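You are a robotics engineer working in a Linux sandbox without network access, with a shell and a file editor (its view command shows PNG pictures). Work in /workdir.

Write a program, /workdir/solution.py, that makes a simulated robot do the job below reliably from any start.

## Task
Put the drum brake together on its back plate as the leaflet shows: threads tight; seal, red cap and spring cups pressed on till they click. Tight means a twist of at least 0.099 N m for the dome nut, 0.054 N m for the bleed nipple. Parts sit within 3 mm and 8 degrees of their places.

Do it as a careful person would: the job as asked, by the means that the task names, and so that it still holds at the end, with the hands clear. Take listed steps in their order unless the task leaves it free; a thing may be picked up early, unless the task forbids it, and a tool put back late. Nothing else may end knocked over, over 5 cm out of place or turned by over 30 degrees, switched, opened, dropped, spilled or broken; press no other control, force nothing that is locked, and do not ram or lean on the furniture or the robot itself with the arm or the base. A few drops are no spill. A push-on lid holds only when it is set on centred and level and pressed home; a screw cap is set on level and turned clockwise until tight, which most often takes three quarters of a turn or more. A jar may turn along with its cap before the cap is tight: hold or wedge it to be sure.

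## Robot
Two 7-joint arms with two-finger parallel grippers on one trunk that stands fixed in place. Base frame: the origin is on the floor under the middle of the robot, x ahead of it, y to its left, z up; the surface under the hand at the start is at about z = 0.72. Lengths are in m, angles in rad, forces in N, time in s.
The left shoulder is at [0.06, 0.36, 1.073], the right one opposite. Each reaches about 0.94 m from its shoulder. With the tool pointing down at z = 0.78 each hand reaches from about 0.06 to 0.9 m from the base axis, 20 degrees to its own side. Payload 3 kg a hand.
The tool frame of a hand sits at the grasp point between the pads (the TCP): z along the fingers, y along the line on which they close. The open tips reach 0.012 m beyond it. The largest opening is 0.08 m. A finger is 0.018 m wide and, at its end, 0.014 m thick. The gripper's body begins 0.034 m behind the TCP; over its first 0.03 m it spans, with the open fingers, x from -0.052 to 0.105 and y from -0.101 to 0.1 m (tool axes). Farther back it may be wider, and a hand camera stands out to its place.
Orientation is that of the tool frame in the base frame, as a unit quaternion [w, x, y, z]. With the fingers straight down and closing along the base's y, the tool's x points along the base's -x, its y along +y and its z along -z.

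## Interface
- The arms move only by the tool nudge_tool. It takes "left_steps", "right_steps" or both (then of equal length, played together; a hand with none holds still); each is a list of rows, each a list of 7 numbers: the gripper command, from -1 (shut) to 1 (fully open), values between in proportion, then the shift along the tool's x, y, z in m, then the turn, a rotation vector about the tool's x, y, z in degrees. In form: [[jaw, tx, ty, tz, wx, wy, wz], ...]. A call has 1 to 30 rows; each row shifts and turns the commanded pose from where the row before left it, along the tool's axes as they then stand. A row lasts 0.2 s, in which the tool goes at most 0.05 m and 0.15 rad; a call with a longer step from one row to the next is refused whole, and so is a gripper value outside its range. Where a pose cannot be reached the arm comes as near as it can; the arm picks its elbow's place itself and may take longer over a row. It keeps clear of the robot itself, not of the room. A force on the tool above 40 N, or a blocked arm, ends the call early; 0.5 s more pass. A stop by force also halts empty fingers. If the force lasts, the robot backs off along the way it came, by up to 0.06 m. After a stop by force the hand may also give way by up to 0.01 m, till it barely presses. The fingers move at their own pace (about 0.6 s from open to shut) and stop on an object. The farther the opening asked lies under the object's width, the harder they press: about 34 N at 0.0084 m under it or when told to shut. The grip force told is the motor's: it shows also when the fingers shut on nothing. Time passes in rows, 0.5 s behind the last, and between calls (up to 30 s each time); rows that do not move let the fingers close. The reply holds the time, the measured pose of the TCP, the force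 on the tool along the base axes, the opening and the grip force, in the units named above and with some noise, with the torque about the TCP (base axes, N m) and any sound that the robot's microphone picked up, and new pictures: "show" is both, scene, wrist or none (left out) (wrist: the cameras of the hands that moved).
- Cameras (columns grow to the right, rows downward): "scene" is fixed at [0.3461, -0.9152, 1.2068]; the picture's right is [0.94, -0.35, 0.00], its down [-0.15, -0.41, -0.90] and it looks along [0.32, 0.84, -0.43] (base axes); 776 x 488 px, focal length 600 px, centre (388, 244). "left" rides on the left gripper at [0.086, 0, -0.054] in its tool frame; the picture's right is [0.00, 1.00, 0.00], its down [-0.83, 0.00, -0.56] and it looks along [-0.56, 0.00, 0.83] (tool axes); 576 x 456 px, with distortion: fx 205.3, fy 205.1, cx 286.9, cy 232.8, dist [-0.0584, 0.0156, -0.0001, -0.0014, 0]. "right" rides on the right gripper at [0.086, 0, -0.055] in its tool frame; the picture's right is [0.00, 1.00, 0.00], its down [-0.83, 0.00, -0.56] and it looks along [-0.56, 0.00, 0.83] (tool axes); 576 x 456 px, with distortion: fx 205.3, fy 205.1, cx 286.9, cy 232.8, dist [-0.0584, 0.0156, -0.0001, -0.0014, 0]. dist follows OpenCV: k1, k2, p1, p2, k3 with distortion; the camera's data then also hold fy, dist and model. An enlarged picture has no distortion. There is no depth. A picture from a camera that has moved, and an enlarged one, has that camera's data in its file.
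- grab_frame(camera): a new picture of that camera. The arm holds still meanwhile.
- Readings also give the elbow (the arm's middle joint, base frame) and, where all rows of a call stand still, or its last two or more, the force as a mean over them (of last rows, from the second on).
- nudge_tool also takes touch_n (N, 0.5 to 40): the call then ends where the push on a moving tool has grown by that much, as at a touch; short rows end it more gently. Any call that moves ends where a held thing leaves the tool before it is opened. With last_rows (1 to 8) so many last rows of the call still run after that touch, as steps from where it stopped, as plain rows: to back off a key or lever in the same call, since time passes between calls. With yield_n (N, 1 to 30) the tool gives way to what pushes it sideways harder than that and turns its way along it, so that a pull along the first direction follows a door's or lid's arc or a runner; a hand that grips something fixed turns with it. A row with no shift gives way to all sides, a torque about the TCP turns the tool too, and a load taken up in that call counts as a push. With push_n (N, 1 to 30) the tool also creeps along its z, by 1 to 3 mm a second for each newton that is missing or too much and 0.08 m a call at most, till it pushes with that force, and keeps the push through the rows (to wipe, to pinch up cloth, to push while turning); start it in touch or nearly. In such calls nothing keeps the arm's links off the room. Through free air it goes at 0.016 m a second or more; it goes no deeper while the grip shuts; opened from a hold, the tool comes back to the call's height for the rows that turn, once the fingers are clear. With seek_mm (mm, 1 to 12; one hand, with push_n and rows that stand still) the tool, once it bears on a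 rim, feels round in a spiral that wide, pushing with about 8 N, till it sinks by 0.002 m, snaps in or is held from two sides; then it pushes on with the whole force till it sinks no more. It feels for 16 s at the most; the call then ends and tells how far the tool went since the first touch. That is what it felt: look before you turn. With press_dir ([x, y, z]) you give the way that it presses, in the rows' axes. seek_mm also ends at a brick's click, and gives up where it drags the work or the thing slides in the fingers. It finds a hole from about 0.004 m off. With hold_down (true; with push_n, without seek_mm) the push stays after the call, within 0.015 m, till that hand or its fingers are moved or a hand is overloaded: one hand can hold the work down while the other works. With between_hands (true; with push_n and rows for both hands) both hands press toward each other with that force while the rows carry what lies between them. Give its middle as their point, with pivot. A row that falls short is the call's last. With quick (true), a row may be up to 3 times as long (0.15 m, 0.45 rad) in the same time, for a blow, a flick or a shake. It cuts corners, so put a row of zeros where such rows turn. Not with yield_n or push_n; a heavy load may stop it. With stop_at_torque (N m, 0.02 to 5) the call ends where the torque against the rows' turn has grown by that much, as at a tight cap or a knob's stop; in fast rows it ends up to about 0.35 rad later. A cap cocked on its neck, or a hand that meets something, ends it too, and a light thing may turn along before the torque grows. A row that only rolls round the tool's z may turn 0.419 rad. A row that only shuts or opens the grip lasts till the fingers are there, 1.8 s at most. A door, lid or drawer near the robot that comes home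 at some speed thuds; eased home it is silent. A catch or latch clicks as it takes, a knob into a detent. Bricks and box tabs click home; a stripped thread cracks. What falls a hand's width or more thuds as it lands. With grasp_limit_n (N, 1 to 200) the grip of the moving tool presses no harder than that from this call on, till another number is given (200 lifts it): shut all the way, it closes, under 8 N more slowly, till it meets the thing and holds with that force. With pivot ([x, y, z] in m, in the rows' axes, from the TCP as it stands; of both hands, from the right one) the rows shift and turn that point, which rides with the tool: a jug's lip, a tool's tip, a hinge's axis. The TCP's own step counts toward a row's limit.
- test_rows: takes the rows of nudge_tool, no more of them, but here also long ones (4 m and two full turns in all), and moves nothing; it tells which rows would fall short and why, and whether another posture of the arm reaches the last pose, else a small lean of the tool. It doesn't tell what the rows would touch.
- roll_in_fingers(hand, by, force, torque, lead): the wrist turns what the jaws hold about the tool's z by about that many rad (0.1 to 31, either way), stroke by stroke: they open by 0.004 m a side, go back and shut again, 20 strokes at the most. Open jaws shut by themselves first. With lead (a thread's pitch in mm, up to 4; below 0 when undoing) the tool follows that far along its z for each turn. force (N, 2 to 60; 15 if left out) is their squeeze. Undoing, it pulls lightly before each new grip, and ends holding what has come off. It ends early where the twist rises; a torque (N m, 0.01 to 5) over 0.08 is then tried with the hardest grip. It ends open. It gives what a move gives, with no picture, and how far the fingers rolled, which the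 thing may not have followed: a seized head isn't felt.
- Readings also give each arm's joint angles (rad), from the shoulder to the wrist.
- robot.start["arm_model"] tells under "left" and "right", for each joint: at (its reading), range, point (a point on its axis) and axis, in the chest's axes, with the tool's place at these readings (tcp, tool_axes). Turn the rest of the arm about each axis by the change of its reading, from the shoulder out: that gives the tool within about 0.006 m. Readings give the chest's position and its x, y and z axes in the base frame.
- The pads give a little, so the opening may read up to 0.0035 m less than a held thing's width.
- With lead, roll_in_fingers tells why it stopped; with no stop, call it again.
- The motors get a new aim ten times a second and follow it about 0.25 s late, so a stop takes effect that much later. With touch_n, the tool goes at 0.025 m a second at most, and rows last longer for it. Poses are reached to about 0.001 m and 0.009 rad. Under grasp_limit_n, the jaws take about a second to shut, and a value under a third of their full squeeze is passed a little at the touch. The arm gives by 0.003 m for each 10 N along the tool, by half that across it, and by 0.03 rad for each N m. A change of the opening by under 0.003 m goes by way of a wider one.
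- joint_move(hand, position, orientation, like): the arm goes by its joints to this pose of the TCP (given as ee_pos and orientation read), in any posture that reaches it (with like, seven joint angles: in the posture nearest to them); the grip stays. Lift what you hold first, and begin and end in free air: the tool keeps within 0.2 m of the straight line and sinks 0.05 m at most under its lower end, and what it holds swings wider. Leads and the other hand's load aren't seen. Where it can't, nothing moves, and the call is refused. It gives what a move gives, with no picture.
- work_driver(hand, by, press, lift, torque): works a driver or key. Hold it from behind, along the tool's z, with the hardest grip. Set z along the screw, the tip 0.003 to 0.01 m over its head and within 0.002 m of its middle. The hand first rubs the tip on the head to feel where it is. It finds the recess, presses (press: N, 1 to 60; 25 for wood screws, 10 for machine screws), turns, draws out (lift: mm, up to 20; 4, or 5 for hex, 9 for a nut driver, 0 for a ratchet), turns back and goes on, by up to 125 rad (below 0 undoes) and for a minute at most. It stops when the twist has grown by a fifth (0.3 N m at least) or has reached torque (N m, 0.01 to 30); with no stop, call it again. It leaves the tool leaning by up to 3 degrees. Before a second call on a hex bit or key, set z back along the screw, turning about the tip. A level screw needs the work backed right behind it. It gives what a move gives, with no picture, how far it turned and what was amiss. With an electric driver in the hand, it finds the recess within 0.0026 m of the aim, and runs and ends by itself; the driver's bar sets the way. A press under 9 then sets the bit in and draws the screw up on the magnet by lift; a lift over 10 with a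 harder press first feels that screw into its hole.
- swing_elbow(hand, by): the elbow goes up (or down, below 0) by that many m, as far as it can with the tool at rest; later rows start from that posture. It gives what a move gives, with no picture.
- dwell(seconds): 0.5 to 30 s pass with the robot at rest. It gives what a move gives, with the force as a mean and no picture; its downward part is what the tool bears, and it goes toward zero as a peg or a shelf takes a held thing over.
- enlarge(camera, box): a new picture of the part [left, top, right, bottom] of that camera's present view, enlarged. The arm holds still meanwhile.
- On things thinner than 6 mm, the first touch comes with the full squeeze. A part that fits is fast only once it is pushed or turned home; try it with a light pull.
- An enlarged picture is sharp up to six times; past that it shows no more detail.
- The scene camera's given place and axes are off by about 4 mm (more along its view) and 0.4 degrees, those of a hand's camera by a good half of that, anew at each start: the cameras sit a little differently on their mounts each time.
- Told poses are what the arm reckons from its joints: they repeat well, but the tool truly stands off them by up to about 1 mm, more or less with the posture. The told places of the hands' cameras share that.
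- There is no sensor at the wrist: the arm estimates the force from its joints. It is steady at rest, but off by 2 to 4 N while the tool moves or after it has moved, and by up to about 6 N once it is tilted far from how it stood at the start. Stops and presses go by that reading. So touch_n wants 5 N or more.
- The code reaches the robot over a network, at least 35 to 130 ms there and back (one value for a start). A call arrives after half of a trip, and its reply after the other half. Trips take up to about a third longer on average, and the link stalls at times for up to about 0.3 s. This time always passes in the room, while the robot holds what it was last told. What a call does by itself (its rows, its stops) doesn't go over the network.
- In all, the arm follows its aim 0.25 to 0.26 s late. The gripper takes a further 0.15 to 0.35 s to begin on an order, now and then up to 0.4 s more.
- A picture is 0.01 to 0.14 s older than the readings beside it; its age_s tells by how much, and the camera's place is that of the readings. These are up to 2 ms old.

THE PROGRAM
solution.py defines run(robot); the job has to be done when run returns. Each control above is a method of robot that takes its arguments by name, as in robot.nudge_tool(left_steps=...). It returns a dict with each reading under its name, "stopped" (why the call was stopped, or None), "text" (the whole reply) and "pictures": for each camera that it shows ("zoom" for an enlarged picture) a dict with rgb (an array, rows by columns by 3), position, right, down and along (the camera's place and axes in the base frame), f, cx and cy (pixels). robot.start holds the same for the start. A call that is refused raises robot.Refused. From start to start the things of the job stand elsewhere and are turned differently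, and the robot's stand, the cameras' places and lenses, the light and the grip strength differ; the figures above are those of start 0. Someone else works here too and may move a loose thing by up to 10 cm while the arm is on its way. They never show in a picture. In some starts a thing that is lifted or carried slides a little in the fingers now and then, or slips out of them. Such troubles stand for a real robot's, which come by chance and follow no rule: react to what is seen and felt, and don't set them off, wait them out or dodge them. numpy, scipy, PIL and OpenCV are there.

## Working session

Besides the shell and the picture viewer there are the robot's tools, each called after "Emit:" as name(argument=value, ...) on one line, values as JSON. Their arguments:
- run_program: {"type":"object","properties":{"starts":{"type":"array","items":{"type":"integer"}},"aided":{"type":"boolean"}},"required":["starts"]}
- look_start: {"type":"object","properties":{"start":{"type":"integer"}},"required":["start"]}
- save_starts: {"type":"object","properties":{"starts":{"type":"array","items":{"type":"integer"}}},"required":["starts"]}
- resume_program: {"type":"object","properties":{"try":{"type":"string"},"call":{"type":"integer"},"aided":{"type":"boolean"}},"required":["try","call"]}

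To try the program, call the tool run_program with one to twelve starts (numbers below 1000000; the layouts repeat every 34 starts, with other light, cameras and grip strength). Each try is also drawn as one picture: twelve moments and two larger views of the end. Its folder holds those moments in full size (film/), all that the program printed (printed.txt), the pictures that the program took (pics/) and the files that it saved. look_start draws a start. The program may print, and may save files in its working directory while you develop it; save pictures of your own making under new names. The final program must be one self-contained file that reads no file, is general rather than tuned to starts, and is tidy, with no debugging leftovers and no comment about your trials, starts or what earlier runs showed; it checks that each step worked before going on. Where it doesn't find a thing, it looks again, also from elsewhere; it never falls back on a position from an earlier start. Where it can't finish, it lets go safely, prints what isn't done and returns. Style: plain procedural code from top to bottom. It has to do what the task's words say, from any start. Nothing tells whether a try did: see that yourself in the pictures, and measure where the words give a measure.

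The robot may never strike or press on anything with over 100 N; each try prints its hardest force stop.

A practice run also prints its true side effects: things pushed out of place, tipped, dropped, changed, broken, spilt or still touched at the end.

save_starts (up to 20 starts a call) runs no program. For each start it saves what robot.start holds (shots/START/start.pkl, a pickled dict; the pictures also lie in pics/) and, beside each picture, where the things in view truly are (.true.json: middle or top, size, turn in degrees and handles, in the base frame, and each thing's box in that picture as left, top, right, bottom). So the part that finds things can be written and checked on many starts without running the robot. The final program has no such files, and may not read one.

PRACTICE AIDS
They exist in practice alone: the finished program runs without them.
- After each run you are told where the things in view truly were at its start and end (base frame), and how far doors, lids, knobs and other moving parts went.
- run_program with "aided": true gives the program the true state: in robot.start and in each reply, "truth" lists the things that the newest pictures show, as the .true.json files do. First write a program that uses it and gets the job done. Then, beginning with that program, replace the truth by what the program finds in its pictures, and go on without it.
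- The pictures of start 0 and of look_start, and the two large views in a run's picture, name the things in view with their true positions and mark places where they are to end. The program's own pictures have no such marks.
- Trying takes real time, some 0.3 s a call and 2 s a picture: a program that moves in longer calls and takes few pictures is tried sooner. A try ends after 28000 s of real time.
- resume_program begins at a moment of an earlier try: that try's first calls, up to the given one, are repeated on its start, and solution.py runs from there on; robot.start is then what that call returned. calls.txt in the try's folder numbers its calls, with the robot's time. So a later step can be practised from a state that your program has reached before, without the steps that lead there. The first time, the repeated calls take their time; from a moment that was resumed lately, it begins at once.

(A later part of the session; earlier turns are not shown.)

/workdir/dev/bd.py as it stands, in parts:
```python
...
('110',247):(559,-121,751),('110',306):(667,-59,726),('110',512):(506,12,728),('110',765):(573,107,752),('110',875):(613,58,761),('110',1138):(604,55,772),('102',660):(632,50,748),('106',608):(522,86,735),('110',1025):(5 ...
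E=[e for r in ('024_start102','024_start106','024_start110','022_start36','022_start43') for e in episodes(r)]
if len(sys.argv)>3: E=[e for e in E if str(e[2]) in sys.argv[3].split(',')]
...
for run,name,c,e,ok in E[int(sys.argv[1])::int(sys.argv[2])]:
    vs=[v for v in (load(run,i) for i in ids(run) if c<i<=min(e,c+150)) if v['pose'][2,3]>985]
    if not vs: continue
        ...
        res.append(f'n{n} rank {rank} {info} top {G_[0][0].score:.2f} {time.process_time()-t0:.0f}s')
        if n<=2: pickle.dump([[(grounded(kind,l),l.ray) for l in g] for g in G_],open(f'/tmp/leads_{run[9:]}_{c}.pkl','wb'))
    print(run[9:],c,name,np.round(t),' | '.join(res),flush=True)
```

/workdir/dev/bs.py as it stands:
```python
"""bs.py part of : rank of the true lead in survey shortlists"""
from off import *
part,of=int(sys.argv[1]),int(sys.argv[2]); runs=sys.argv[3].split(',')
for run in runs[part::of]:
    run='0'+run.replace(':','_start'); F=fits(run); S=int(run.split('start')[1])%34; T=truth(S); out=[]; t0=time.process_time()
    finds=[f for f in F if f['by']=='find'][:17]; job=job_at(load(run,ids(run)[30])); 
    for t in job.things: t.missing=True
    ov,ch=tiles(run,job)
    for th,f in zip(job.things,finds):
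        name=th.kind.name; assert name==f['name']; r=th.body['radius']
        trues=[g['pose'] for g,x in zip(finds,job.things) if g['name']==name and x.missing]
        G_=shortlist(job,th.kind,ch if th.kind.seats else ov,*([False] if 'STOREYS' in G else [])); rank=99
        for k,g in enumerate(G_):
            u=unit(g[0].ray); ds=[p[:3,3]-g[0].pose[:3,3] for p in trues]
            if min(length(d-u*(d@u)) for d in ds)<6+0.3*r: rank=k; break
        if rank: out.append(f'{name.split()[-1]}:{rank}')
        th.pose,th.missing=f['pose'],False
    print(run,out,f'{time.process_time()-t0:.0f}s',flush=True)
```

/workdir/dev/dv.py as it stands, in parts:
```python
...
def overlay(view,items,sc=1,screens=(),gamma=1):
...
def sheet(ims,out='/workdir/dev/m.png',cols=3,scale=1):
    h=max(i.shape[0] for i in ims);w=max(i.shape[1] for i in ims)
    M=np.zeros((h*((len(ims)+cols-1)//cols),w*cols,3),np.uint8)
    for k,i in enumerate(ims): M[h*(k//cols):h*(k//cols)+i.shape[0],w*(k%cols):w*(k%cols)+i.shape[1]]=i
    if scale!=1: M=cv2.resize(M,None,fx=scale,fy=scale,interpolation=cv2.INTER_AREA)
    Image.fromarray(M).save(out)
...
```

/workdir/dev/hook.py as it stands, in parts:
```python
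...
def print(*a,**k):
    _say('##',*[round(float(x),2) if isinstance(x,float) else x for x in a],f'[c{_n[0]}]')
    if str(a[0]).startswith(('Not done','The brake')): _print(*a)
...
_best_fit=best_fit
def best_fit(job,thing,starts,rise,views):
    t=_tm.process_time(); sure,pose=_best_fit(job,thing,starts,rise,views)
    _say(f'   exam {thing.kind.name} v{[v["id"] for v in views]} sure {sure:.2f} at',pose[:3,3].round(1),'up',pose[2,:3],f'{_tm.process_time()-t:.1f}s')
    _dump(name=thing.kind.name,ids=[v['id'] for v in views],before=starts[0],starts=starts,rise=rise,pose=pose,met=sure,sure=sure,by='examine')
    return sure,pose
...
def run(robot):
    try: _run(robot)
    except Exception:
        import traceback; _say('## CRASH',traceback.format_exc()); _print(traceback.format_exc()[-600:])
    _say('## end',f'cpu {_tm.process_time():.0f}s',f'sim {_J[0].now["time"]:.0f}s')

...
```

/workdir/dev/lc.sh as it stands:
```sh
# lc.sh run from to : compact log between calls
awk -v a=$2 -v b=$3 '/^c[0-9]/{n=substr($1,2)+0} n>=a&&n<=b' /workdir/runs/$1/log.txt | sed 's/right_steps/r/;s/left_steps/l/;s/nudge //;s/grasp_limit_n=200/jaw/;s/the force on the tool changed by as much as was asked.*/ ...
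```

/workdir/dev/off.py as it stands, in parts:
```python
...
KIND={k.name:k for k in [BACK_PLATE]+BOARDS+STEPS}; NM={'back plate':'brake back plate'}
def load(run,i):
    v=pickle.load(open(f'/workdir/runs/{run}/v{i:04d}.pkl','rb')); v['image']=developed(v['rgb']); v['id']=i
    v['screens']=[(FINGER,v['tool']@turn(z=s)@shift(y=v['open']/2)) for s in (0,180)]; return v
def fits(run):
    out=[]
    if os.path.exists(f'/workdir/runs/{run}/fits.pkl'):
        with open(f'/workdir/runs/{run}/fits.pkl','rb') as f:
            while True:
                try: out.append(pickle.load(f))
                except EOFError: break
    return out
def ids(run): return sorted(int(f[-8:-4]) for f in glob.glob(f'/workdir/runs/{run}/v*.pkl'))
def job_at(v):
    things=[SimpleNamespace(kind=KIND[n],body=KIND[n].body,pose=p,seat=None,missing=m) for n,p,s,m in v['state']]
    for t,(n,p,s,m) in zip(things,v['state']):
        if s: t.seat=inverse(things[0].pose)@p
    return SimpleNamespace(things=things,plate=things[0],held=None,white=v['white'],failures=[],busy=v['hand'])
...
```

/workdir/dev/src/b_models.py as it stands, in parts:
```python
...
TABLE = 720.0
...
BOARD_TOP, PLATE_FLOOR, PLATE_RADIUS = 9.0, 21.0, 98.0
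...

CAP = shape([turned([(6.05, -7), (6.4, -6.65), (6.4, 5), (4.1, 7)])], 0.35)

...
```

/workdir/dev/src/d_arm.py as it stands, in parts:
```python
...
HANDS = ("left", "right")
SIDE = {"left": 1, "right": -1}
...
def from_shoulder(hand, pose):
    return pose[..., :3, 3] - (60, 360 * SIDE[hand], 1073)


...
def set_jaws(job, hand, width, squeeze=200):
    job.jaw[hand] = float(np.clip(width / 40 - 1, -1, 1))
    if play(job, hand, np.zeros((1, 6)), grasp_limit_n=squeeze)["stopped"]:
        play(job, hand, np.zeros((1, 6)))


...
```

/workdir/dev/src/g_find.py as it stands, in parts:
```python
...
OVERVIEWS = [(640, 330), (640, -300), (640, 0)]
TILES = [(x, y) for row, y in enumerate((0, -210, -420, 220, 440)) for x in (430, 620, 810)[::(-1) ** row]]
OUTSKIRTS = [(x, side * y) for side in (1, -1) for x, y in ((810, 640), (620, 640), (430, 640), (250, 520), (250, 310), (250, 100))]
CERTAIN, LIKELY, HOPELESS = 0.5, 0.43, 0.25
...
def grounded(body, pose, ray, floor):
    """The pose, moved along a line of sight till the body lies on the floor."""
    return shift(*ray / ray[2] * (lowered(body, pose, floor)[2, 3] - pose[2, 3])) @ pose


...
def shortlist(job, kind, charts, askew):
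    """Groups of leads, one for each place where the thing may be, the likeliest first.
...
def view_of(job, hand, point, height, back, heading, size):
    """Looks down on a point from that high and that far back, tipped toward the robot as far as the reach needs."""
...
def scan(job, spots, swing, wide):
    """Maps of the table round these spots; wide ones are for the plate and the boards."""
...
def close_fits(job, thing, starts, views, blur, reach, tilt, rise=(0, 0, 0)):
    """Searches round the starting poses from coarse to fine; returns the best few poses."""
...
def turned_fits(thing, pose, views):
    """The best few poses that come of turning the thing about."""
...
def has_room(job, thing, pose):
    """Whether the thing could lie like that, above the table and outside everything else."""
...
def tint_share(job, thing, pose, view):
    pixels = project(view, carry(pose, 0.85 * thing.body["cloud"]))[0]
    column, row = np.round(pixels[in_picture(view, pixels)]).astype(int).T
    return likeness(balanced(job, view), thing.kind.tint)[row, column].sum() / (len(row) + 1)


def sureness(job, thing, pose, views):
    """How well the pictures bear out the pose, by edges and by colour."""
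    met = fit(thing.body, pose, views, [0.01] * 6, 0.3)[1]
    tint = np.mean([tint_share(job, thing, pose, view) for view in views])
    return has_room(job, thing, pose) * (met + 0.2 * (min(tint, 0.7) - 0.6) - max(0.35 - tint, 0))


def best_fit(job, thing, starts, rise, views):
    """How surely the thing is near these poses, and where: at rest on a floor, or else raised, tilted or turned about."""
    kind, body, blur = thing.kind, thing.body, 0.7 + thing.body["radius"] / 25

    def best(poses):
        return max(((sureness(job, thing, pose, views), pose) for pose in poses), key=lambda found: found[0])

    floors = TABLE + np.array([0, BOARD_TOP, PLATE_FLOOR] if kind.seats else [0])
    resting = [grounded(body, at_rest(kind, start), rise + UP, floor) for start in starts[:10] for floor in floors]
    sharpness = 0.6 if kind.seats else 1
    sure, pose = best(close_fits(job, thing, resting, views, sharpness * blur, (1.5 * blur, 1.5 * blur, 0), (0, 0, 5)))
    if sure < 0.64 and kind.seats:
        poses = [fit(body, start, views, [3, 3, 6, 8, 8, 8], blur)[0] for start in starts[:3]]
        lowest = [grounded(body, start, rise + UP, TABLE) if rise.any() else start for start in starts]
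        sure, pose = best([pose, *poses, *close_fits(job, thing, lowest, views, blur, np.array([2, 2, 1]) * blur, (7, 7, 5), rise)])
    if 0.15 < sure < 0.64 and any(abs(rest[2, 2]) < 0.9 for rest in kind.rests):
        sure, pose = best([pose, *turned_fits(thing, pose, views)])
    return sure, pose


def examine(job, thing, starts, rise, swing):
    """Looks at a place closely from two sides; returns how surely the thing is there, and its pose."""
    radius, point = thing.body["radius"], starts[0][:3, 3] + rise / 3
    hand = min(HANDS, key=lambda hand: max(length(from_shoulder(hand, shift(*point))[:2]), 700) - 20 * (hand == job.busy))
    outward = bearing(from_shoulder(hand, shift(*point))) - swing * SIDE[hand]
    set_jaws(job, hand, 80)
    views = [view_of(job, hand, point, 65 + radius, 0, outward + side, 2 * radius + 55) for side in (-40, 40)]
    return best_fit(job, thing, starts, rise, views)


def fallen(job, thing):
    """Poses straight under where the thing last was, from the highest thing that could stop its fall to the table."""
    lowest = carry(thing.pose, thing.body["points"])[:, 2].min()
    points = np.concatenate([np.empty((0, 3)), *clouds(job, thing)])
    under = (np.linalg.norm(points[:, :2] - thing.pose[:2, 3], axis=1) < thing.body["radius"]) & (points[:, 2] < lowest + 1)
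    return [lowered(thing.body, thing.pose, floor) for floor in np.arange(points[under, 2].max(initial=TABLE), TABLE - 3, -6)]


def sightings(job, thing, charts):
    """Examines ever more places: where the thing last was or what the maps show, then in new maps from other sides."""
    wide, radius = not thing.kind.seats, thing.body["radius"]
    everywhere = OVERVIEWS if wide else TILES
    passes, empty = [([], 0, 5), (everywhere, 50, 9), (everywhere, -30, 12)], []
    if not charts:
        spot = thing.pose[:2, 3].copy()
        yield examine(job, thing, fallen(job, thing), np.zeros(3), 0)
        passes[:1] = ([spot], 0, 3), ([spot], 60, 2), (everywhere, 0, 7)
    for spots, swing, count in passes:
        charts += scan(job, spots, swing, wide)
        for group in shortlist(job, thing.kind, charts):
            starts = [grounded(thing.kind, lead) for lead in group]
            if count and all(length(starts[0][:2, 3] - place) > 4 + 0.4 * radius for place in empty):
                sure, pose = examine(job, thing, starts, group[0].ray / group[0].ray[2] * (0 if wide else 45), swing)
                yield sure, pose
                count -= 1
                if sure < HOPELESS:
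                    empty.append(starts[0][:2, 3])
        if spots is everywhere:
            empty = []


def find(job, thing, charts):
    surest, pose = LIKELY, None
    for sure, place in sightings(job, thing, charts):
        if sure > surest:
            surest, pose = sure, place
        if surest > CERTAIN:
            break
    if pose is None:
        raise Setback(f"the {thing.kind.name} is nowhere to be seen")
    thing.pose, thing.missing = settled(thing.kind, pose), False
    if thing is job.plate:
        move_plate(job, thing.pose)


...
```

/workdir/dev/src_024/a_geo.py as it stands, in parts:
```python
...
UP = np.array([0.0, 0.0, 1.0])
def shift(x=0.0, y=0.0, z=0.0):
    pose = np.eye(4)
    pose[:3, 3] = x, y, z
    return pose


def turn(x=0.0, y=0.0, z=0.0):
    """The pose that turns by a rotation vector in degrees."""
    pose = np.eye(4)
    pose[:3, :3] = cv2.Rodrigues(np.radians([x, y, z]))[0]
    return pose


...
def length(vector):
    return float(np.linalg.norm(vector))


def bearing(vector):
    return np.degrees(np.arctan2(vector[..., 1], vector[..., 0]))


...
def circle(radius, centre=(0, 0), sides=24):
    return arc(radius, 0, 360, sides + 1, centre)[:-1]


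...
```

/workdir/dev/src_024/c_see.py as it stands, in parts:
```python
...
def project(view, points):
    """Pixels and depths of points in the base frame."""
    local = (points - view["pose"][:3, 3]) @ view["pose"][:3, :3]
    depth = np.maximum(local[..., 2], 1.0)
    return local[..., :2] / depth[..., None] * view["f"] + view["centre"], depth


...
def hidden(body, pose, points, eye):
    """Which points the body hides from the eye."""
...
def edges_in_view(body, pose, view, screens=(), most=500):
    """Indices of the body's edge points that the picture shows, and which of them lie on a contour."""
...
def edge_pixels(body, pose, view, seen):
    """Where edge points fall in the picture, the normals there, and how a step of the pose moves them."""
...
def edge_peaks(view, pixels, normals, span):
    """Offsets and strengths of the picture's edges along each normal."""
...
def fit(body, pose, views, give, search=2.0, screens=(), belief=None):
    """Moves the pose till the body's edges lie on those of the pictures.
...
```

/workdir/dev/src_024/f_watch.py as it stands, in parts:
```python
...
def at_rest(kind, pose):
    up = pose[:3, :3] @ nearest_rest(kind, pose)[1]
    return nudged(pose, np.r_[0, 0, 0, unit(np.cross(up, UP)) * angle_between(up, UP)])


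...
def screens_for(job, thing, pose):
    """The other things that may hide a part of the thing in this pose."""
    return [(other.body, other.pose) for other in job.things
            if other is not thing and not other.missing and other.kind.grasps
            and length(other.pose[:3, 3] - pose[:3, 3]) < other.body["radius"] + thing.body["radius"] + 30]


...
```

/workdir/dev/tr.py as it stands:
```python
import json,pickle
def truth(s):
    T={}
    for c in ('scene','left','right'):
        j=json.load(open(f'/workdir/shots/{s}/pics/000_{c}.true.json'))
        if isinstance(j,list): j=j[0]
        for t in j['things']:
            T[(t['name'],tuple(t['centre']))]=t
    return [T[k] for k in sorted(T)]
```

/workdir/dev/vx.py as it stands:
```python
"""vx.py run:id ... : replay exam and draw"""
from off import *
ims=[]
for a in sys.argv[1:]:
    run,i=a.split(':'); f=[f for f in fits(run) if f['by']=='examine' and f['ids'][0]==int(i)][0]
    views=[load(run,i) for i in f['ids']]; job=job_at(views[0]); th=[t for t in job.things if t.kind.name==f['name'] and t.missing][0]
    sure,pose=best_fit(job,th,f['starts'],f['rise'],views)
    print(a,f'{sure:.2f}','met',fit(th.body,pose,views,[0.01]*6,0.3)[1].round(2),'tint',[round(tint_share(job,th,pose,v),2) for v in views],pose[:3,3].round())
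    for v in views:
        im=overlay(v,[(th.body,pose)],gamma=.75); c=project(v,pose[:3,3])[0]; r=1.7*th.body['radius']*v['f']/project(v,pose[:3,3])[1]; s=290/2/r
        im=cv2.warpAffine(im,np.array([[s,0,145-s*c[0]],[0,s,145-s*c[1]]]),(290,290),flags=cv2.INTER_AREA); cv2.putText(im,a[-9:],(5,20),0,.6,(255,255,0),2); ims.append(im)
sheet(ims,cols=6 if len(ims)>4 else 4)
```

```bash
cd /workdir/dev; python3 - <<'EOF'
s=open('src/g_find.py').read()
a=s.index('def sureness'); b=s.index('def fallen')
s=s[:a]+'''def sureness(job, thing, pose, views):
    """How well the pictures bear out the pose, by edges and by colour, with some allowance for what may be hidden."""
    whole, bare = (fit(thing.body, pose, views, [0.01] * 6, 0.3, screens)[1] for screens in ((), screens_for(job, thing, pose)))
    tint = np.mean([tint_share(job, thing, pose, view) for view in views])
    return has_room(job, thing, pose) * (min(bare, 1.4 * whole) + 0.2 * (min(tint, 0.7) - 0.6) - max(0.35 - tint, 0))


def best_fit(job, thing, starts, ray, views):
    """How surely the thing is near these poses or their line of sight, and its pose.

    It is tried at rest on each floor first, then raised and tilted, then turned about.
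    """
    kind, body, blur = thing.kind, thing.body, 0.7 + thing.body["radius"] / 25

    def best(poses):
        return max(((sureness(job, thing, pose, views), pose) for pose in poses), key=lambda found: found[0])

    floors = TABLE + np.array([0, BOARD_TOP, PLATE_FLOOR] if kind.seats else [0])
    resting = [grounded(body, at_rest(kind, start), ray, floor) for start in starts[:12] for floor in floors]
    sharpness = 0.6 if kind.seats else 1
    sure, pose = best(close_fits(job, thing, resting, views, sharpness * blur, (1.5 * blur, 1.5 * blur, 0), (0, 0, 5)))
    if sure < 0.64 and kind.seats:
        direct = [fit(body, start, views, [3, 3, 6, 8, 8, 8], blur)[0] for start in starts[:3]]
        raised = close_fits(job, thing, starts, views, blur, (2 * blur, 2 * blur, blur), (7, 7, 5), 45 * ray / ray[2])
        sure, pose = best([pose, *direct, *raised])
    if 0.15 < sure < 0.64 and any(abs(rest[2, 2]) < 0.9 for rest in kind.rests):
        sure, pose = best([pose, *turned_fits(thing, pose, views)])
    return sure, pose


def examine(job, thing, starts, ray, swing):
    """Looks at a place closely from two sides; returns how surely the thing is there, and its pose."""
    radius, point = thing.body["radius"], starts[0][:3, 3] + 8 * ray / ray[2]
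    hand = min(HANDS, key=lambda hand: max(length(from_shoulder(hand, shift(*point))[:2]), 700) - 20 * (hand == job.busy))
    outward = bearing(from_shoulder(hand, shift(*point))) - swing * SIDE[hand]
    set_jaws(job, hand, 80)
    views = [view_of(job, hand, point, 65 + radius, 0, outward + side, 2 * radius + 55) for side in (-40, 40)]
    return best_fit(job, thing, starts, ray, views)


'''.replace('raised = close','lifted = close').replace('*direct, *raised','*direct, *lifted')+s[b:]
a=s.index('def sightings'); b=s.index('def find(')
s=s[:a]+'''def sightings(job, thing, charts):
    """Examines ever more places: where the thing last was or what the maps show, then in new maps from other sides."""
    wide, body, empty = not thing.kind.seats, thing.body, []
    everywhere = OVERVIEWS if wide else TILES
    passes = [([], 0, 5), (everywhere, 50, 9), ([] if wide else OUTSKIRTS, 0, 3), (everywhere, -30, 12)]
    if not charts:
        spots = np.clip(thing.pose[:2, 3] + np.r_[[(0, 0)], circle(120, sides=4)], (250, -640), (830, 640))
        yield examine(job, thing, fallen(job, thing), UP, 0)
        passes[:1] = (spots[:1], 0, 3), (spots[1:], 45, 4), (everywhere, 0, 6)
    for spots, swing, count in passes:
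        charts += scan(job, spots, swing, wide)
        for group in shortlist(job, thing.kind, charts, len(spots) > 0):
            place = group[0].pose[:2, 3]
            if count and all(length(place - other) > 4 + 0.4 * body["radius"] for other in empty):
                starts = [lead.pose for lead in group[:3]] + [grounded(body, lead.pose, lead.ray, lead.floor) for lead in group]
                sure, pose = examine(job, thing, starts, group[0].ray, swing)
                yield sure, pose
                count -= 1
                if sure < HOPELESS:
                    empty.append(place)
        if spots is everywhere:
            empty = []


'''+s[b:]
open('src/g_find.py','w').write(s)
s=open('hook.py').read()
s=s.replace("def best_fit(job,thing,starts,rise,views):\n    t=_tm.process_time(); sure,pose=_best_fit(job,thing,starts,rise,views)","def best_fit(job,thing,starts,ray,views):\n    t=_tm.process_time(); sure,pose=_best_fit(job,thing,starts,ray,views); rise=45*ray/ray[2]")
open('hook.py','w').write(s)
for f in 'bx.py','vx.py':
    s=open(f).read(); s=s.replace("f['starts'],f['rise'],views","f['starts'],f['rise']+UP,views"); open(f,'w').write(s)
s=open('bd.py').read()
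s=s.replace("vs=[v for v in (load(run,i) for i in ids(run) if c<i<=min(e,c+150))","vs=[v for v in (load(run,i) for i in ids(run) if c<i<=min(e,c+150))")
s=s.replace("        if n<=2: pickle.dump([[(grounded(kind,l),l.ray) for l in g] for g in G_],open(f'/tmp/leads_{run[9:]}_{c}.pkl','wb'))\n","""        if rank<99:
            g=G_[rank]; ex=[f for f in fits(run) if f['by']=='examine' and c<f['ids'][0]<=e and length(f['starts'][0][:2,3]-np.array(t[:2]))<10+0.4*r]
            if ex:
                th=[x for x in job.things if x.kind is kind and x.missing][0]
                sure,pose=best_fit(job,th,[l.pose for l in g[:3]]+[grounded(kind.body,l.pose,l.ray,l.floor) for l in g],g[0].ray,[load(run,i) for i in ex[0]['ids']])
                res.append(f'exam {sure:.2f} {pose[:3,3].round()} {pose[2,:3].round(1)}')
""")
open('bd.py','w').write(s)
EOF
export OMP_NUM_THREADS=1; (python3 bd.py 0 2 > d0.txt 2>&1 & python3 bd.py 1 2 > d1.txt 2>&1; wait; R=24:37,24:45,24:46,24:52,24:106,22:48,22:51,24:110; python3 bs.py 0 2 $R > h0.txt 2>&1 & python3 bs.py 1 2 $R > h1.txt 2>&1; wait) > /dev/null 2>&1 &
sleep 5; sed -n '/^def sightings/,/^def survey/p' src/g_find.py | head -5
```

```text
def sightings(job, thing, charts):
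    """Examines ever more places: where the thing last was or what the maps show, then in new maps from other sides."""
    wide, body, empty = not thing.kind.seats, thing.body, []
    everywhere = OVERVIEWS if wide else TILES
    passes = [([], 0, 5), (everywhere, 50, 9), ([] if wide else OUTSKIRTS, 0, 3), (everywhere, -30, 12)]
```

```bash
cd /workdir/dev; sh lc.sh 024_start110 520 690 150 | grep -v 'nudge\|^c[0-9]* t[0-9]* [lr]=[0-9]* \[' | grep -v 'swing\|jaw' | cut -c1-150 | head -70
```

```text
 exam dust cap v[518, 521] sure -0.00 at [575.9 -35.7 743.9] up [0.21 -0.34 0.92]
 exam dust cap v[528, 531] sure 0.85 at [505.1 12.7 729.1] up [-0.22 0.59 0.77]
#> found dust cap [505.1 12.7 729.2] up [-0.22 0.59 0.77] [c531]
## == dust cap [505. 13. 729.] [c531]
 fit dust cap v[537] sight met 0.67 step [0.76 -0.62 0.52 0.83 -1.22 -1.83] at [505.83 12.07 729.74]
c540 t1132 l=7 touch_n=8 [502. 13.5 738.8] F [-0.1 -2.6 0.3] w25.0 
 gripped dust cap left width 12.8 att -14.0 [5. -20. 0.] 69.0 place [-0.82 0. 9.91]
 fit dust cap v[543] sight_held met 0.67 step [-0.05 -0.02 0.29 0.03 -0.58 -2.32] at [505.49 12.05 751.46]
 fit dust cap v[543] sight_held met 0.67 step [0.06 -0.05 0.25 -0.86 -0.19 -1.01] at [505.61 12.01 751.42]
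 fit dust cap v[545] sight_held met 0.73 step [-0.05 -0.06 0.41 -0.43 1.32 -1.57] at [618.77 -20.43 815.72]
 fit dust cap v[545] sight_held met 0.73 step [-0.07 0.04 0.56 -0.5 1.3 -1.57] at [618.76 -20.33 815.87]
 fit back plate v[545, 546] sight_plate met 0.78 step [-0.36 -0.26 -0.44 0.12 -0.1 -0.04] at [617.4 42.28 720.76]
 fit wheel cylinder v[545, 546] sight_seated met 0.65 step [-0.43 -0.1 -0.04 0.26 0. -2.32] at [617.91 -21.49 756.35]
c552 t1148 l=14 touch_n=6 [617.8 -24.4 813.9] F [-1.4 -1.3 0.5] w12.0 stopped in row 5 (left hand): touch
c553 t1150 l=8 push_n=10 [618.5 -25.2 813.6] F [-2.3 -1.4 11.2] w12.0 
c555 t1167 l=8 push_n=8 seek_mm=4 [620. -25.3 813.7] F [-5. 0.3 6.1] w12.0 the left tool went since the first touch: [0.0013, -0.0001, 0.0002]
c557 t1170 l=8 push_n=15 [621.4 -26.3 813.3] F [-3.4 -1.2 13.1] w12.0 
c559 t1173 l=8 push_n=20 [622.6 -27.9 812.4] F [-0.5 -1.9 19.8] w12.0 
## Setback: the dust cap does not go in. [c560]
c567 t1189 l=11 touch_n=5 [502. 13.7 739.1] F [0.2 -1.4 0.4] w12.0 
 exam dust cap v[572, 574] sure 0.64 at [503.8 12. 729.5] up [0.61 -0.15 0.78]
#> found dust cap [503.8 12. 729.2] up [0.61 -0.15 0.78] [c574]
## == dust cap [504. 12. 729.] [c574]
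 fit dust cap v[580] sight met 0.70 step [0.1 0.72 -0.46 0.34 1.13 0.08] at [503.93 12.74 728.78]
c583 t1226 r=8 touch_n=8 [497.6 16.3 735.2] F [0. 1.3 2.3] w24.3 
 gripped dust cap right width 12.8 att 156.0 [1. 37. -0.] 70.0 place [2.59 0. 9.68]
 fit dust cap v[586] sight_held met 0.64 step [-0.51 0.18 0.79 -1.82 -1.78 0.79] at [503.96 12.48 750.48]
 fit dust cap v[586] sight_held met 0.64 step [-0.47 0.16 0.96 -1.61 -1.81 0.67] at [504. 12.46 750.66]
 fit dust cap v[589] sight_held met 0.56 step [-0.12 -0.14 0.95 -2.51 0.42 0.9] at [617.96 -20.96 814.78]
 fit dust cap v[589] sight_held met 0.51 step [-0.33 -0.95 1.27 6.22 -3.02 0.89] at [617.75 -21.77 815.09]
 fit back plate v[589, 590] sight_plate met 0.68 step [0.71 1.52 0. -0.08 -0.02 -0.14] at [618.1 43.8 720.76]
 fit wheel cylinder v[589, 590] sight_seated met 0.61 step [-0.32 -0.06 -0.35 0.03 0.09 3.61] at [618.13 -19.98 756.08]
 fit dust cap v[593] sight_held met 0.61 step [-0.04 0.02 0.9 -2.22 0.67 1.28] at [618.05 -19.42 813.2]
 fit dust cap v[593] sight_held met 0.51 step [0.38 1.35 -0.69 -3.91 0.81 -0.88] at [618.46 -18.09 811.6]
 fit back plate v[593, 594] sight_plate met 0.70 step [-0.12 -0.13 -0.13 -0.07 -0.08 0.17] at [617.98 43.67 720.63]
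 fit wheel cylinder v[593, 594] sight_seated met 0.65 step [0.12 0.17 0.01 0.3 0.15 -0.36] at [618.26 -19.9 756.04]
 fit dust cap v[597] sight_held met 0.52 step [-0.04 -0.08 2.9 -1.79 -0.57 2.83] at [619.15 -20.06 816.41]
 fit dust cap v[597] sight_held met 0.53 step [0.98 3.58 -0.07 -4.71 1.64 -1.11] at [620.17 -16.4 813.44]
 fit back plate v[597, 598] sight_plate met 0.68 step [0.12 -0.27 -0.04 0.03 -0.03 -0.01] at [618.1 43.4 720.59]
 fit wheel cylinder v[597, 598] sight_seated met 0.62 step [-0.02 -0.06 -0.11 -0.13 -0.05 0.29] at [618.33 -20.25 755.85]
c611 t1255 r=14 touch_n=6 [619.2 -18.3 812.1] F [1.5 2. 0.9] w11.4 stopped in row 5 (right hand): touch
c612 t1257 r=8 push_n=10 [620.2 -17.5 811.7] F [0.9 2. 9.9] w11.4 
c614 t1275 r=8 push_n=8 seek_mm=4 [621.7 -17.4 811.9] F [-0.7 3. 5.2] w11.4 the right tool went since the first touch: [0.0011, 0.0002, 0.0]
c616 t1278 r=8 push_n=15 [622.4 -17.2 811.7] F [-0.7 0.8 14.9] w11.4 
c618 t1281 r=8 push_n=20 [623.4 -16.6 811.5] F [0.2 1.8 19.6] w11.4 
## Setback: the dust cap does not go in. [c619]
c628 t1300 r=11 touch_n=5 [496.8 15.7 735.] F [0.7 3.8 -0.2] w11.3 
 exam dust cap v[635, 638] sure 0.62 at [503.1 12.3 728.8] up [-0.61 0.03 0.79]
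#> found dust cap [503.1 12.3 729.2] up [-0.61 0.03 0.79] [c638]
## == dust cap [503. 12. 729.] [c638]
 fit dust cap v[642] sight met 0.58 step [-0.37 -0.27 -0.41 -1.94 -0.83 -2.99] at [502.74 12.07 728.81]
c645 t1336 r=7 touch_n=8 [500.5 13.7 738.1] F [-0.3 2.5 -1.7] w25.4 
 gripped dust cap right width 12.8 att 167.0 [-4. 9. 0.] 82.0 place [1.02 0. 9.62]
 fit dust cap v[648] sight_held met 0.46 step [-0. 0.02 -0.03 -1.36 -5.29 0.77] at [502.5 12.36 751.05]
 fit dust cap v[648] sight_held met 0.42 step [-5.82 0.7 -7.28 -1.84 -7.17 1.22] at [496.68 13.05 743.8]
 fit dust cap v[651] sight_held met 0.53 step [0.22 0.9 -1.37 -3.18 0.38 0.38] at [618.73 -19.25 813.18]
 fit dust cap v[651] sight_held met 0.45 step [0.79 3.88 -1.48 0.75 0.4 0.88] at [619.3 -16.27 813.07]
 fit back plate v[651, 652] sight_plate met 0.59 step [0.38 -0.37 -0.15 -0.3 -0.05 -0.3] at [618.48 43.03 720.44]
 fit wheel cylinder v[651, 652] sight_seated met 0.63 step [0.67 0. 0.02 0.14 -0.06 0.56] at [619.02 -20.44 756.05]
c656 t1352 r=14 touch_n=6 [618. -25.8 813.3] F [1.8 1. -0.8] w11.8 stopped in row 8 (right hand): touch
c657 t1354 r=8 push_n=10 [618.5 -25.6 812.8] F [1.3 0.7 9.] w11.8 
c659 t1372 r=8 push_n=8 seek_mm=4 [618. -26.3 812.9] F [0. 0. 6.4] w11.8 the right tool went since the first touch: [-0.0002, -0.0005, -0.0001]
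c661 t1374 r=8 push_n=15 [618.7 -25.9 812.7] F [-0.5 -0.6 14.1] w11.8 
c663 t1377 r=8 push_n=20 [619. -26.2 812.4] F [1.4 -0.7 19.8] w11.8 
## Setback: the dust cap does not go in. [c664]
c673 t1396 r=11 touch_n=5 [500.7 13.6 738.] F [0.7 2. -1.5] w11.8 
 exam dust cap v[680, 683] sure 0.82 at [504.2 12. 727.6] up [-0.17 0.62 -0.77]
#> found dust cap [504.2 12. 728.] up [-0.17 0.62 -0.77] [c683]
## == dust cap [504. 12. 728.] [c683]
## restand? dust cap [c683]
```

```bash
cd /workdir/dev; cat > t51.py <<'EOF'
from off import *
run='024_start110'; F=fits(run); ims=[]
for i in 528,531,680,683,543,589:
    v=load(run,i); f=[f for f in F if i in f['ids'] and f['name']=='dust cap'][0]; pose=f['pose']
    for it in [],[(CAP,pose)]:
        im=overlay(v,it,gamma=.75); c=project(v,pose[:3,3])[0]; r=1.6*9*v['f']/project(v,pose[:3,3])[1]; s=280/2/r
        ims.append(cv2.warpAffine(im,np.array([[s,0,140-s*c[0]],[0,s,140-s*c[1]]]),(280,280),flags=cv2.INTER_CUBIC))
sheet(ims[::2]+ims[1::2],cols=6)
EOF
python3 t51.py
```

```text
(no output)
```

View /workdir/dev/m.png

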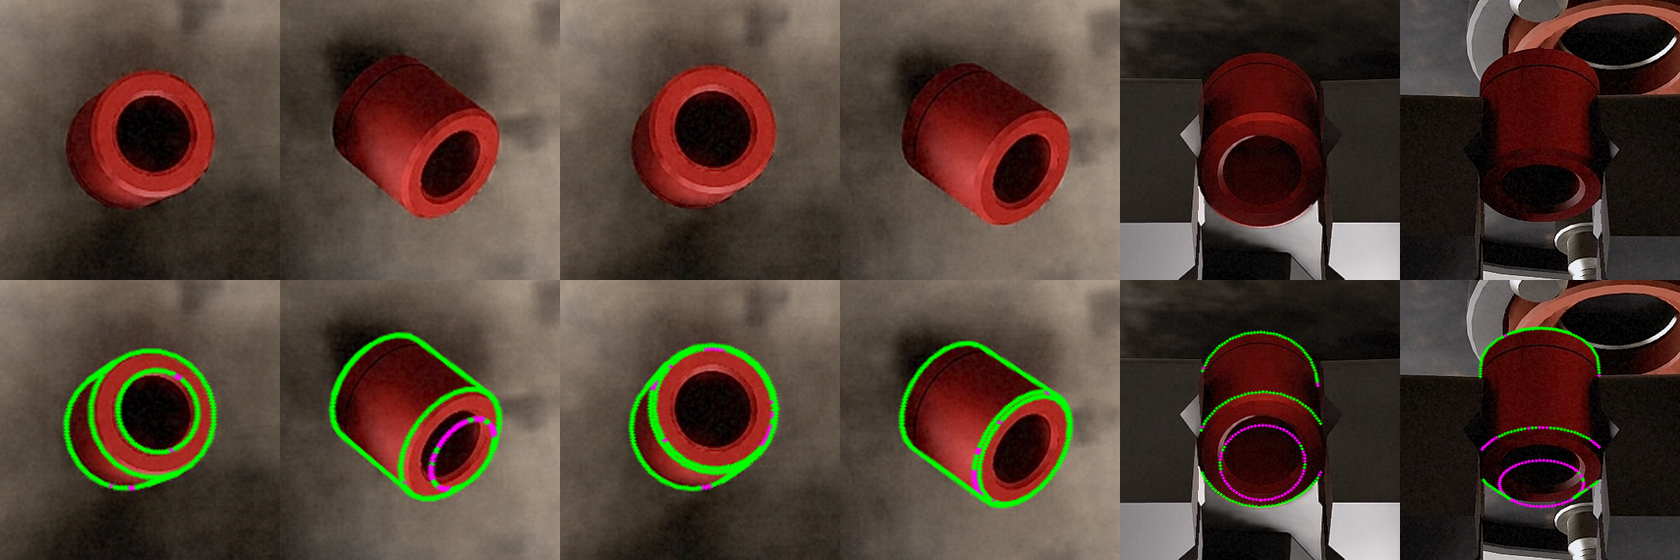

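```bash
cd /workdir/dev; sed -i 's/CAP = shape(\[turned(\[(6.05, -7), (6.4, -6.65), (6.4, 5), (4.1, 7)\])\], 0.35)/CAP = shape([turned([(0.1, 4), (3.65, 4), (3.65, -6.65), (4, -7), (6.05, -7), (6.4, -6.65), (6.4, 5), (4.1, 7)])], 0.35)/' src/b_models.py; grep -n '^CAP' src/b_models.py; cat > t52.py <<'EOF'
from off import *
B=pickle.load(open('B.pkl','rb')); name=sys.argv[1]; out=[]
for run,f,t in [b for b in B if b[1]['name']==name and b[2] is not None and b[1]['sure']>0.45][::-1][:int(sys.argv[2])]:
    views=[load(run,i) for i in f['ids']]; job=job_at(views[0]); th=[x for x in job.things if x.kind.name==name and x.missing][0]
    r=[]
    for flip in 0,180:
        P=[fit(th.body,f['pose']@turn(x=flip)@shift(z=z),views,[3,3,3,8,8,8],1.3)[0] for z in (-2,0,2)]
        r.append(max(sureness(job,th,p,views) for p in P))
    out.append(f"{run[9:]}:{f['ids'][0]} up{f['pose'][2,2]:.1f} {r[0]:.2f}/{r[1]:.2f}")
print(name,'; '.join(out))
EOF
python3 t52.py 'dust cap' 24; python3 t52.py 'spring cup' 12;  python3 t52.py 'hub seal' 10; cat d0.txt d1.txt | sort
```

```text
41:CAP = shape([turned([(0.1, 4), (3.65, 4), (3.65, -6.65), (4, -7), (6.05, -7), (6.4, -6.65), (6.4, 5), (4.1, 7)])], 0.35)
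dust cap 53:109 up1.0 0.88/0.64; 52:115 up1.0 0.90/0.63; 46:109 up1.0 0.85/0.63; 45:384 up1.0 0.78/0.54; 40:109 up1.0 0.65/0.48; 37:108 up1.0 0.82/0.57; 110:680 up-0.8 0.72/0.83; 110:635 up0.8 0.59/0.56; 110:572 up0.8 0.63/0.60; 110:528 up0.8 0.84/0.74; 110:118 up1.0 0.78/0.55; 106:563 up1.0 0.82/0.57; 106:524 up1.0 0.66/0.45; 106:490 up1.0 0.65/0.44; 106:454 up1.0 0.82/0.57; 106:114 up1.0 0.90/0.63; 102:109 up1.0 0.90/0.63; 53:109 up1.0 0.78/0.56; 52:114 up1.0 0.72/0.52; 51:111 up1.0 0.80/0.57; 48:118 up1.0 0.69/0.50; 46:109 up-1.0 0.57/0.78; 45:127 up1.0 0.80/0.55; 44:117 up1.0 0.86/0.60
spring cup 53:121 up1.0 0.67/0.61; 53:116 up1.0 0.69/0.54; 52:129 up1.0 0.64/0.51; 52:122 up1.0 0.59/0.47; 46:119 up1.0 0.60/0.50; 46:114 up1.0 0.58/0.48; 45:398 up1.0 0.63/0.60; 45:391 up1.0 0.53/0.53; 40:119 up1.0 0.67/0.51; 40:114 up1.0 0.59/0.49; 37:119 up1.0 0.59/0.49; 37:114 up1.0 0.58/0.52
hub seal 53:94 up1.0 0.75/0.59; 52:258 up1.0 0.71/0.56; 52:240 up1.0 0.73/0.58; 52:222 up1.0 0.69/0.52; 52:204 up1.0 0.68/0.54; 52:186 up1.0 0.74/0.60; 52:168 up1.0 0.64/0.50; 52:96 up1.0 0.59/0.50; 46:590 up1.0 0.69/0.51; 46:581 up1.0 0.69/0.51
102 175 hub seal [494  -1 729] n1 rank 0 1.65 fl720 up[-0.1 -0.1 -1. ] top 1.65 6s | exam 0.77 [494.  -1. 729.] [-0.1 -0.1 -1. ]
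102 426 bleed nipple [ 521 -121  726] n1 rank 0 0.96 fl720 up[ 0.  1. -0.] top 0.96 7s | exam 0.55 [ 521. -121.  726.] [ 0.  1. -0.]
```

```bash
cd /workdir/dev; cat > t53.py <<'EOF'
from off import *
B=pickle.load(open('B.pkl','rb')); R={}
def votes(body,pose,view):
    seen,c=edges_in_view(body,pose,view,view['screens'],3000); px,n,_=edge_pixels(body,pose,view,seen); o,s=edge_peaks(view,px,n,3)
    w=s*np.exp(-.5*(o/.8)**2); k=w.argmax(1); sc=view['f']/project(view,pose[:3,3])[1]
    return w.max(1),c,(px+n*o[np.arange(len(k)),k][:,None])/sc
for name,N in ('dust cap',40),('spring cup',60),('hub seal',30):
  R[name]=[]
  for run,f,t in [b for b in B if b[1]['name']==name and b[2] is not None and b[1]['sure']>0.45][::-1][:N]:
    views=[load(run,i) for i in f['ids']]; body=KIND[name].body; r=[]
    right=f['pose'] if (f['pose'][2,2]>0)!=((run,name)==('024_start110','dust cap') and f['ids'][0]>500 or (run,name,f['ids'][0])==('024_start102','hub seal',187)) else f['pose']@turn(x=180)
    for flip in 0,180:
        p,m=max((fit(body,right@turn(x=flip)@shift(z=z),views,[3,3,3,8,8,8],1.3) for z in (-2,0,2)),key=lambda x:x[1])
        r.append((m,[votes(body,p,v) for v in views],p))
    R[name].append((run,f['ids'][0],r))
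pickle.dump(R,open('/tmp/flip.pkl','wb'))
EOF
python3 t53.py; cat > t54.py <<'EOF'
from off import *
R=pickle.load(open('/tmp/flip.pkl','rb'))
def distinct(v,p,cell=.7):
    k=np.round(p/cell).astype(int); o=np.argsort(-v); _,i=np.unique(k[o],axis=0,return_index=True); return v[o][i]
S={'met':lambda m,V:m}
for b in .2,.3,.4: S[f'sum{b}']=lambda m,V,b=b:sum((v-b).sum() for v,c,p in V)
for b in 0,.15,.3: S[f'dis{b}']=lambda m,V,b=b:sum((distinct(v,p)-b).sum() for v,c,p in V)
S['dis*met']=lambda m,V:m*sum((distinct(v,p)).sum() for v,c,p in V)
for name,L in R.items():
    print(name,len(L))
    for k,f in S.items():
        q=sorted((round(float(f(*r[0][:2])/max(f(*r[1][:2]),1e-3)),2),run[9:]+':'+str(i)) for run,i,r in L); print('  ',k,' '.join(f'{a}({b})' for a,b in q[:5]),'med',q[len(q)//2][0])
EOF
python3 t54.py
```

```text
dust cap 40
   met 0.86(110:680) 0.87(110:528) 0.93(110:635) 0.96(110:572) 1.35(40:109) med 1.41
   sum0.2 1.07(46:109) 1.08(46:109) 1.08(53:109) 1.13(18:202) 1.14(52:114) med 1.2
   sum0.3 1.13(110:680) 1.21(110:528) 1.25(53:109) 1.27(110:635) 1.28(46:109) med 1.5
   sum0.4 1.01(110:680) 1.1(110:528) 1.11(110:635) 1.5(110:572) 1.65(53:109) med 2.5
   dis0 1.01(52:114) 1.01(53:109) 1.01(5:212) 1.03(40:109) 1.04(110:118) med 1.1
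   dis0.15 1.1(53:109) 1.11(46:109) 1.11(52:114) 1.13(5:212) 1.14(40:109) med 1.22
   dis0.3 1.13(110:680) 1.2(110:528) 1.27(46:109) 1.29(53:109) 1.35(52:114) med 1.46
   dis*met 1.03(110:680) 1.09(110:528) 1.28(110:635) 1.37(110:572) 1.38(52:114) med 1.55
spring cup 60
   met 1.02(45:391) 1.07(102:114) 1.08(45:398) 1.08(7:114) 1.1(7:119) med 1.23
   sum0.2 1.85(45:391) 1.99(102:114) 1.99(45:398) 2.02(7:238) 2.06(7:119) med 2.55
   sum0.3 1.82(45:391) 2.01(102:114) 2.02(45:398) 2.1(7:238) 2.14(7:119) med 2.88
   sum0.4 1.75(45:391) 2.07(102:114) 2.07(45:398) 2.25(53:121) 2.34(7:238) med 3.82
   dis0 1.84(45:391) 1.93(7:114) 1.98(7:119) 1.98(7:238) 2.0(7:233) med 2.26
   dis0.15 1.87(45:391) 2.03(7:114) 2.07(45:398) 2.08(53:121) 2.09(102:114) med 2.43
   dis0.3 1.93(45:391) 2.17(45:398) 2.19(53:121) 2.21(102:114) 2.25(7:114) med 2.81
   dis*met 1.88(45:391) 2.08(7:114) 2.17(45:398) 2.18(102:114) 2.19(7:119) med 2.74
hub seal 30
   met 0.71(102:222) 1.12(46:94) 1.16(46:420) 1.16(46:540) 1.17(46:94) med 1.28
   sum0.2 1.0(102:222) 1.02(102:187) 1.8(46:94) 1.88(46:94) 1.89(46:540) med 2.13
   sum0.3 0.87(102:222) 1.19(102:187) 1.87(46:94) 1.96(46:94) 1.97(46:540) med 2.31
   sum0.4 0.68(102:222) 1.57(102:187) 2.05(46:94) 2.1(46:540) 2.12(46:94) med 2.66
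   dis0 0.85(102:187) 1.19(102:222) 1.77(46:94) 1.83(46:94) 1.86(46:540) med 2.0
   dis0.15 0.93(102:187) 1.09(102:222) 1.81(46:94) 1.87(46:94) 1.9(46:540) med 2.1
   dis0.3 0.93(102:222) 1.1(102:187) 1.89(46:94) 1.95(46:94) 1.98(46:540) med 2.31
   dis*met 0.85(102:222) 1.22(102:187) 1.98(46:94) 2.13(46:94) 2.16(46:540) med 2.55
```

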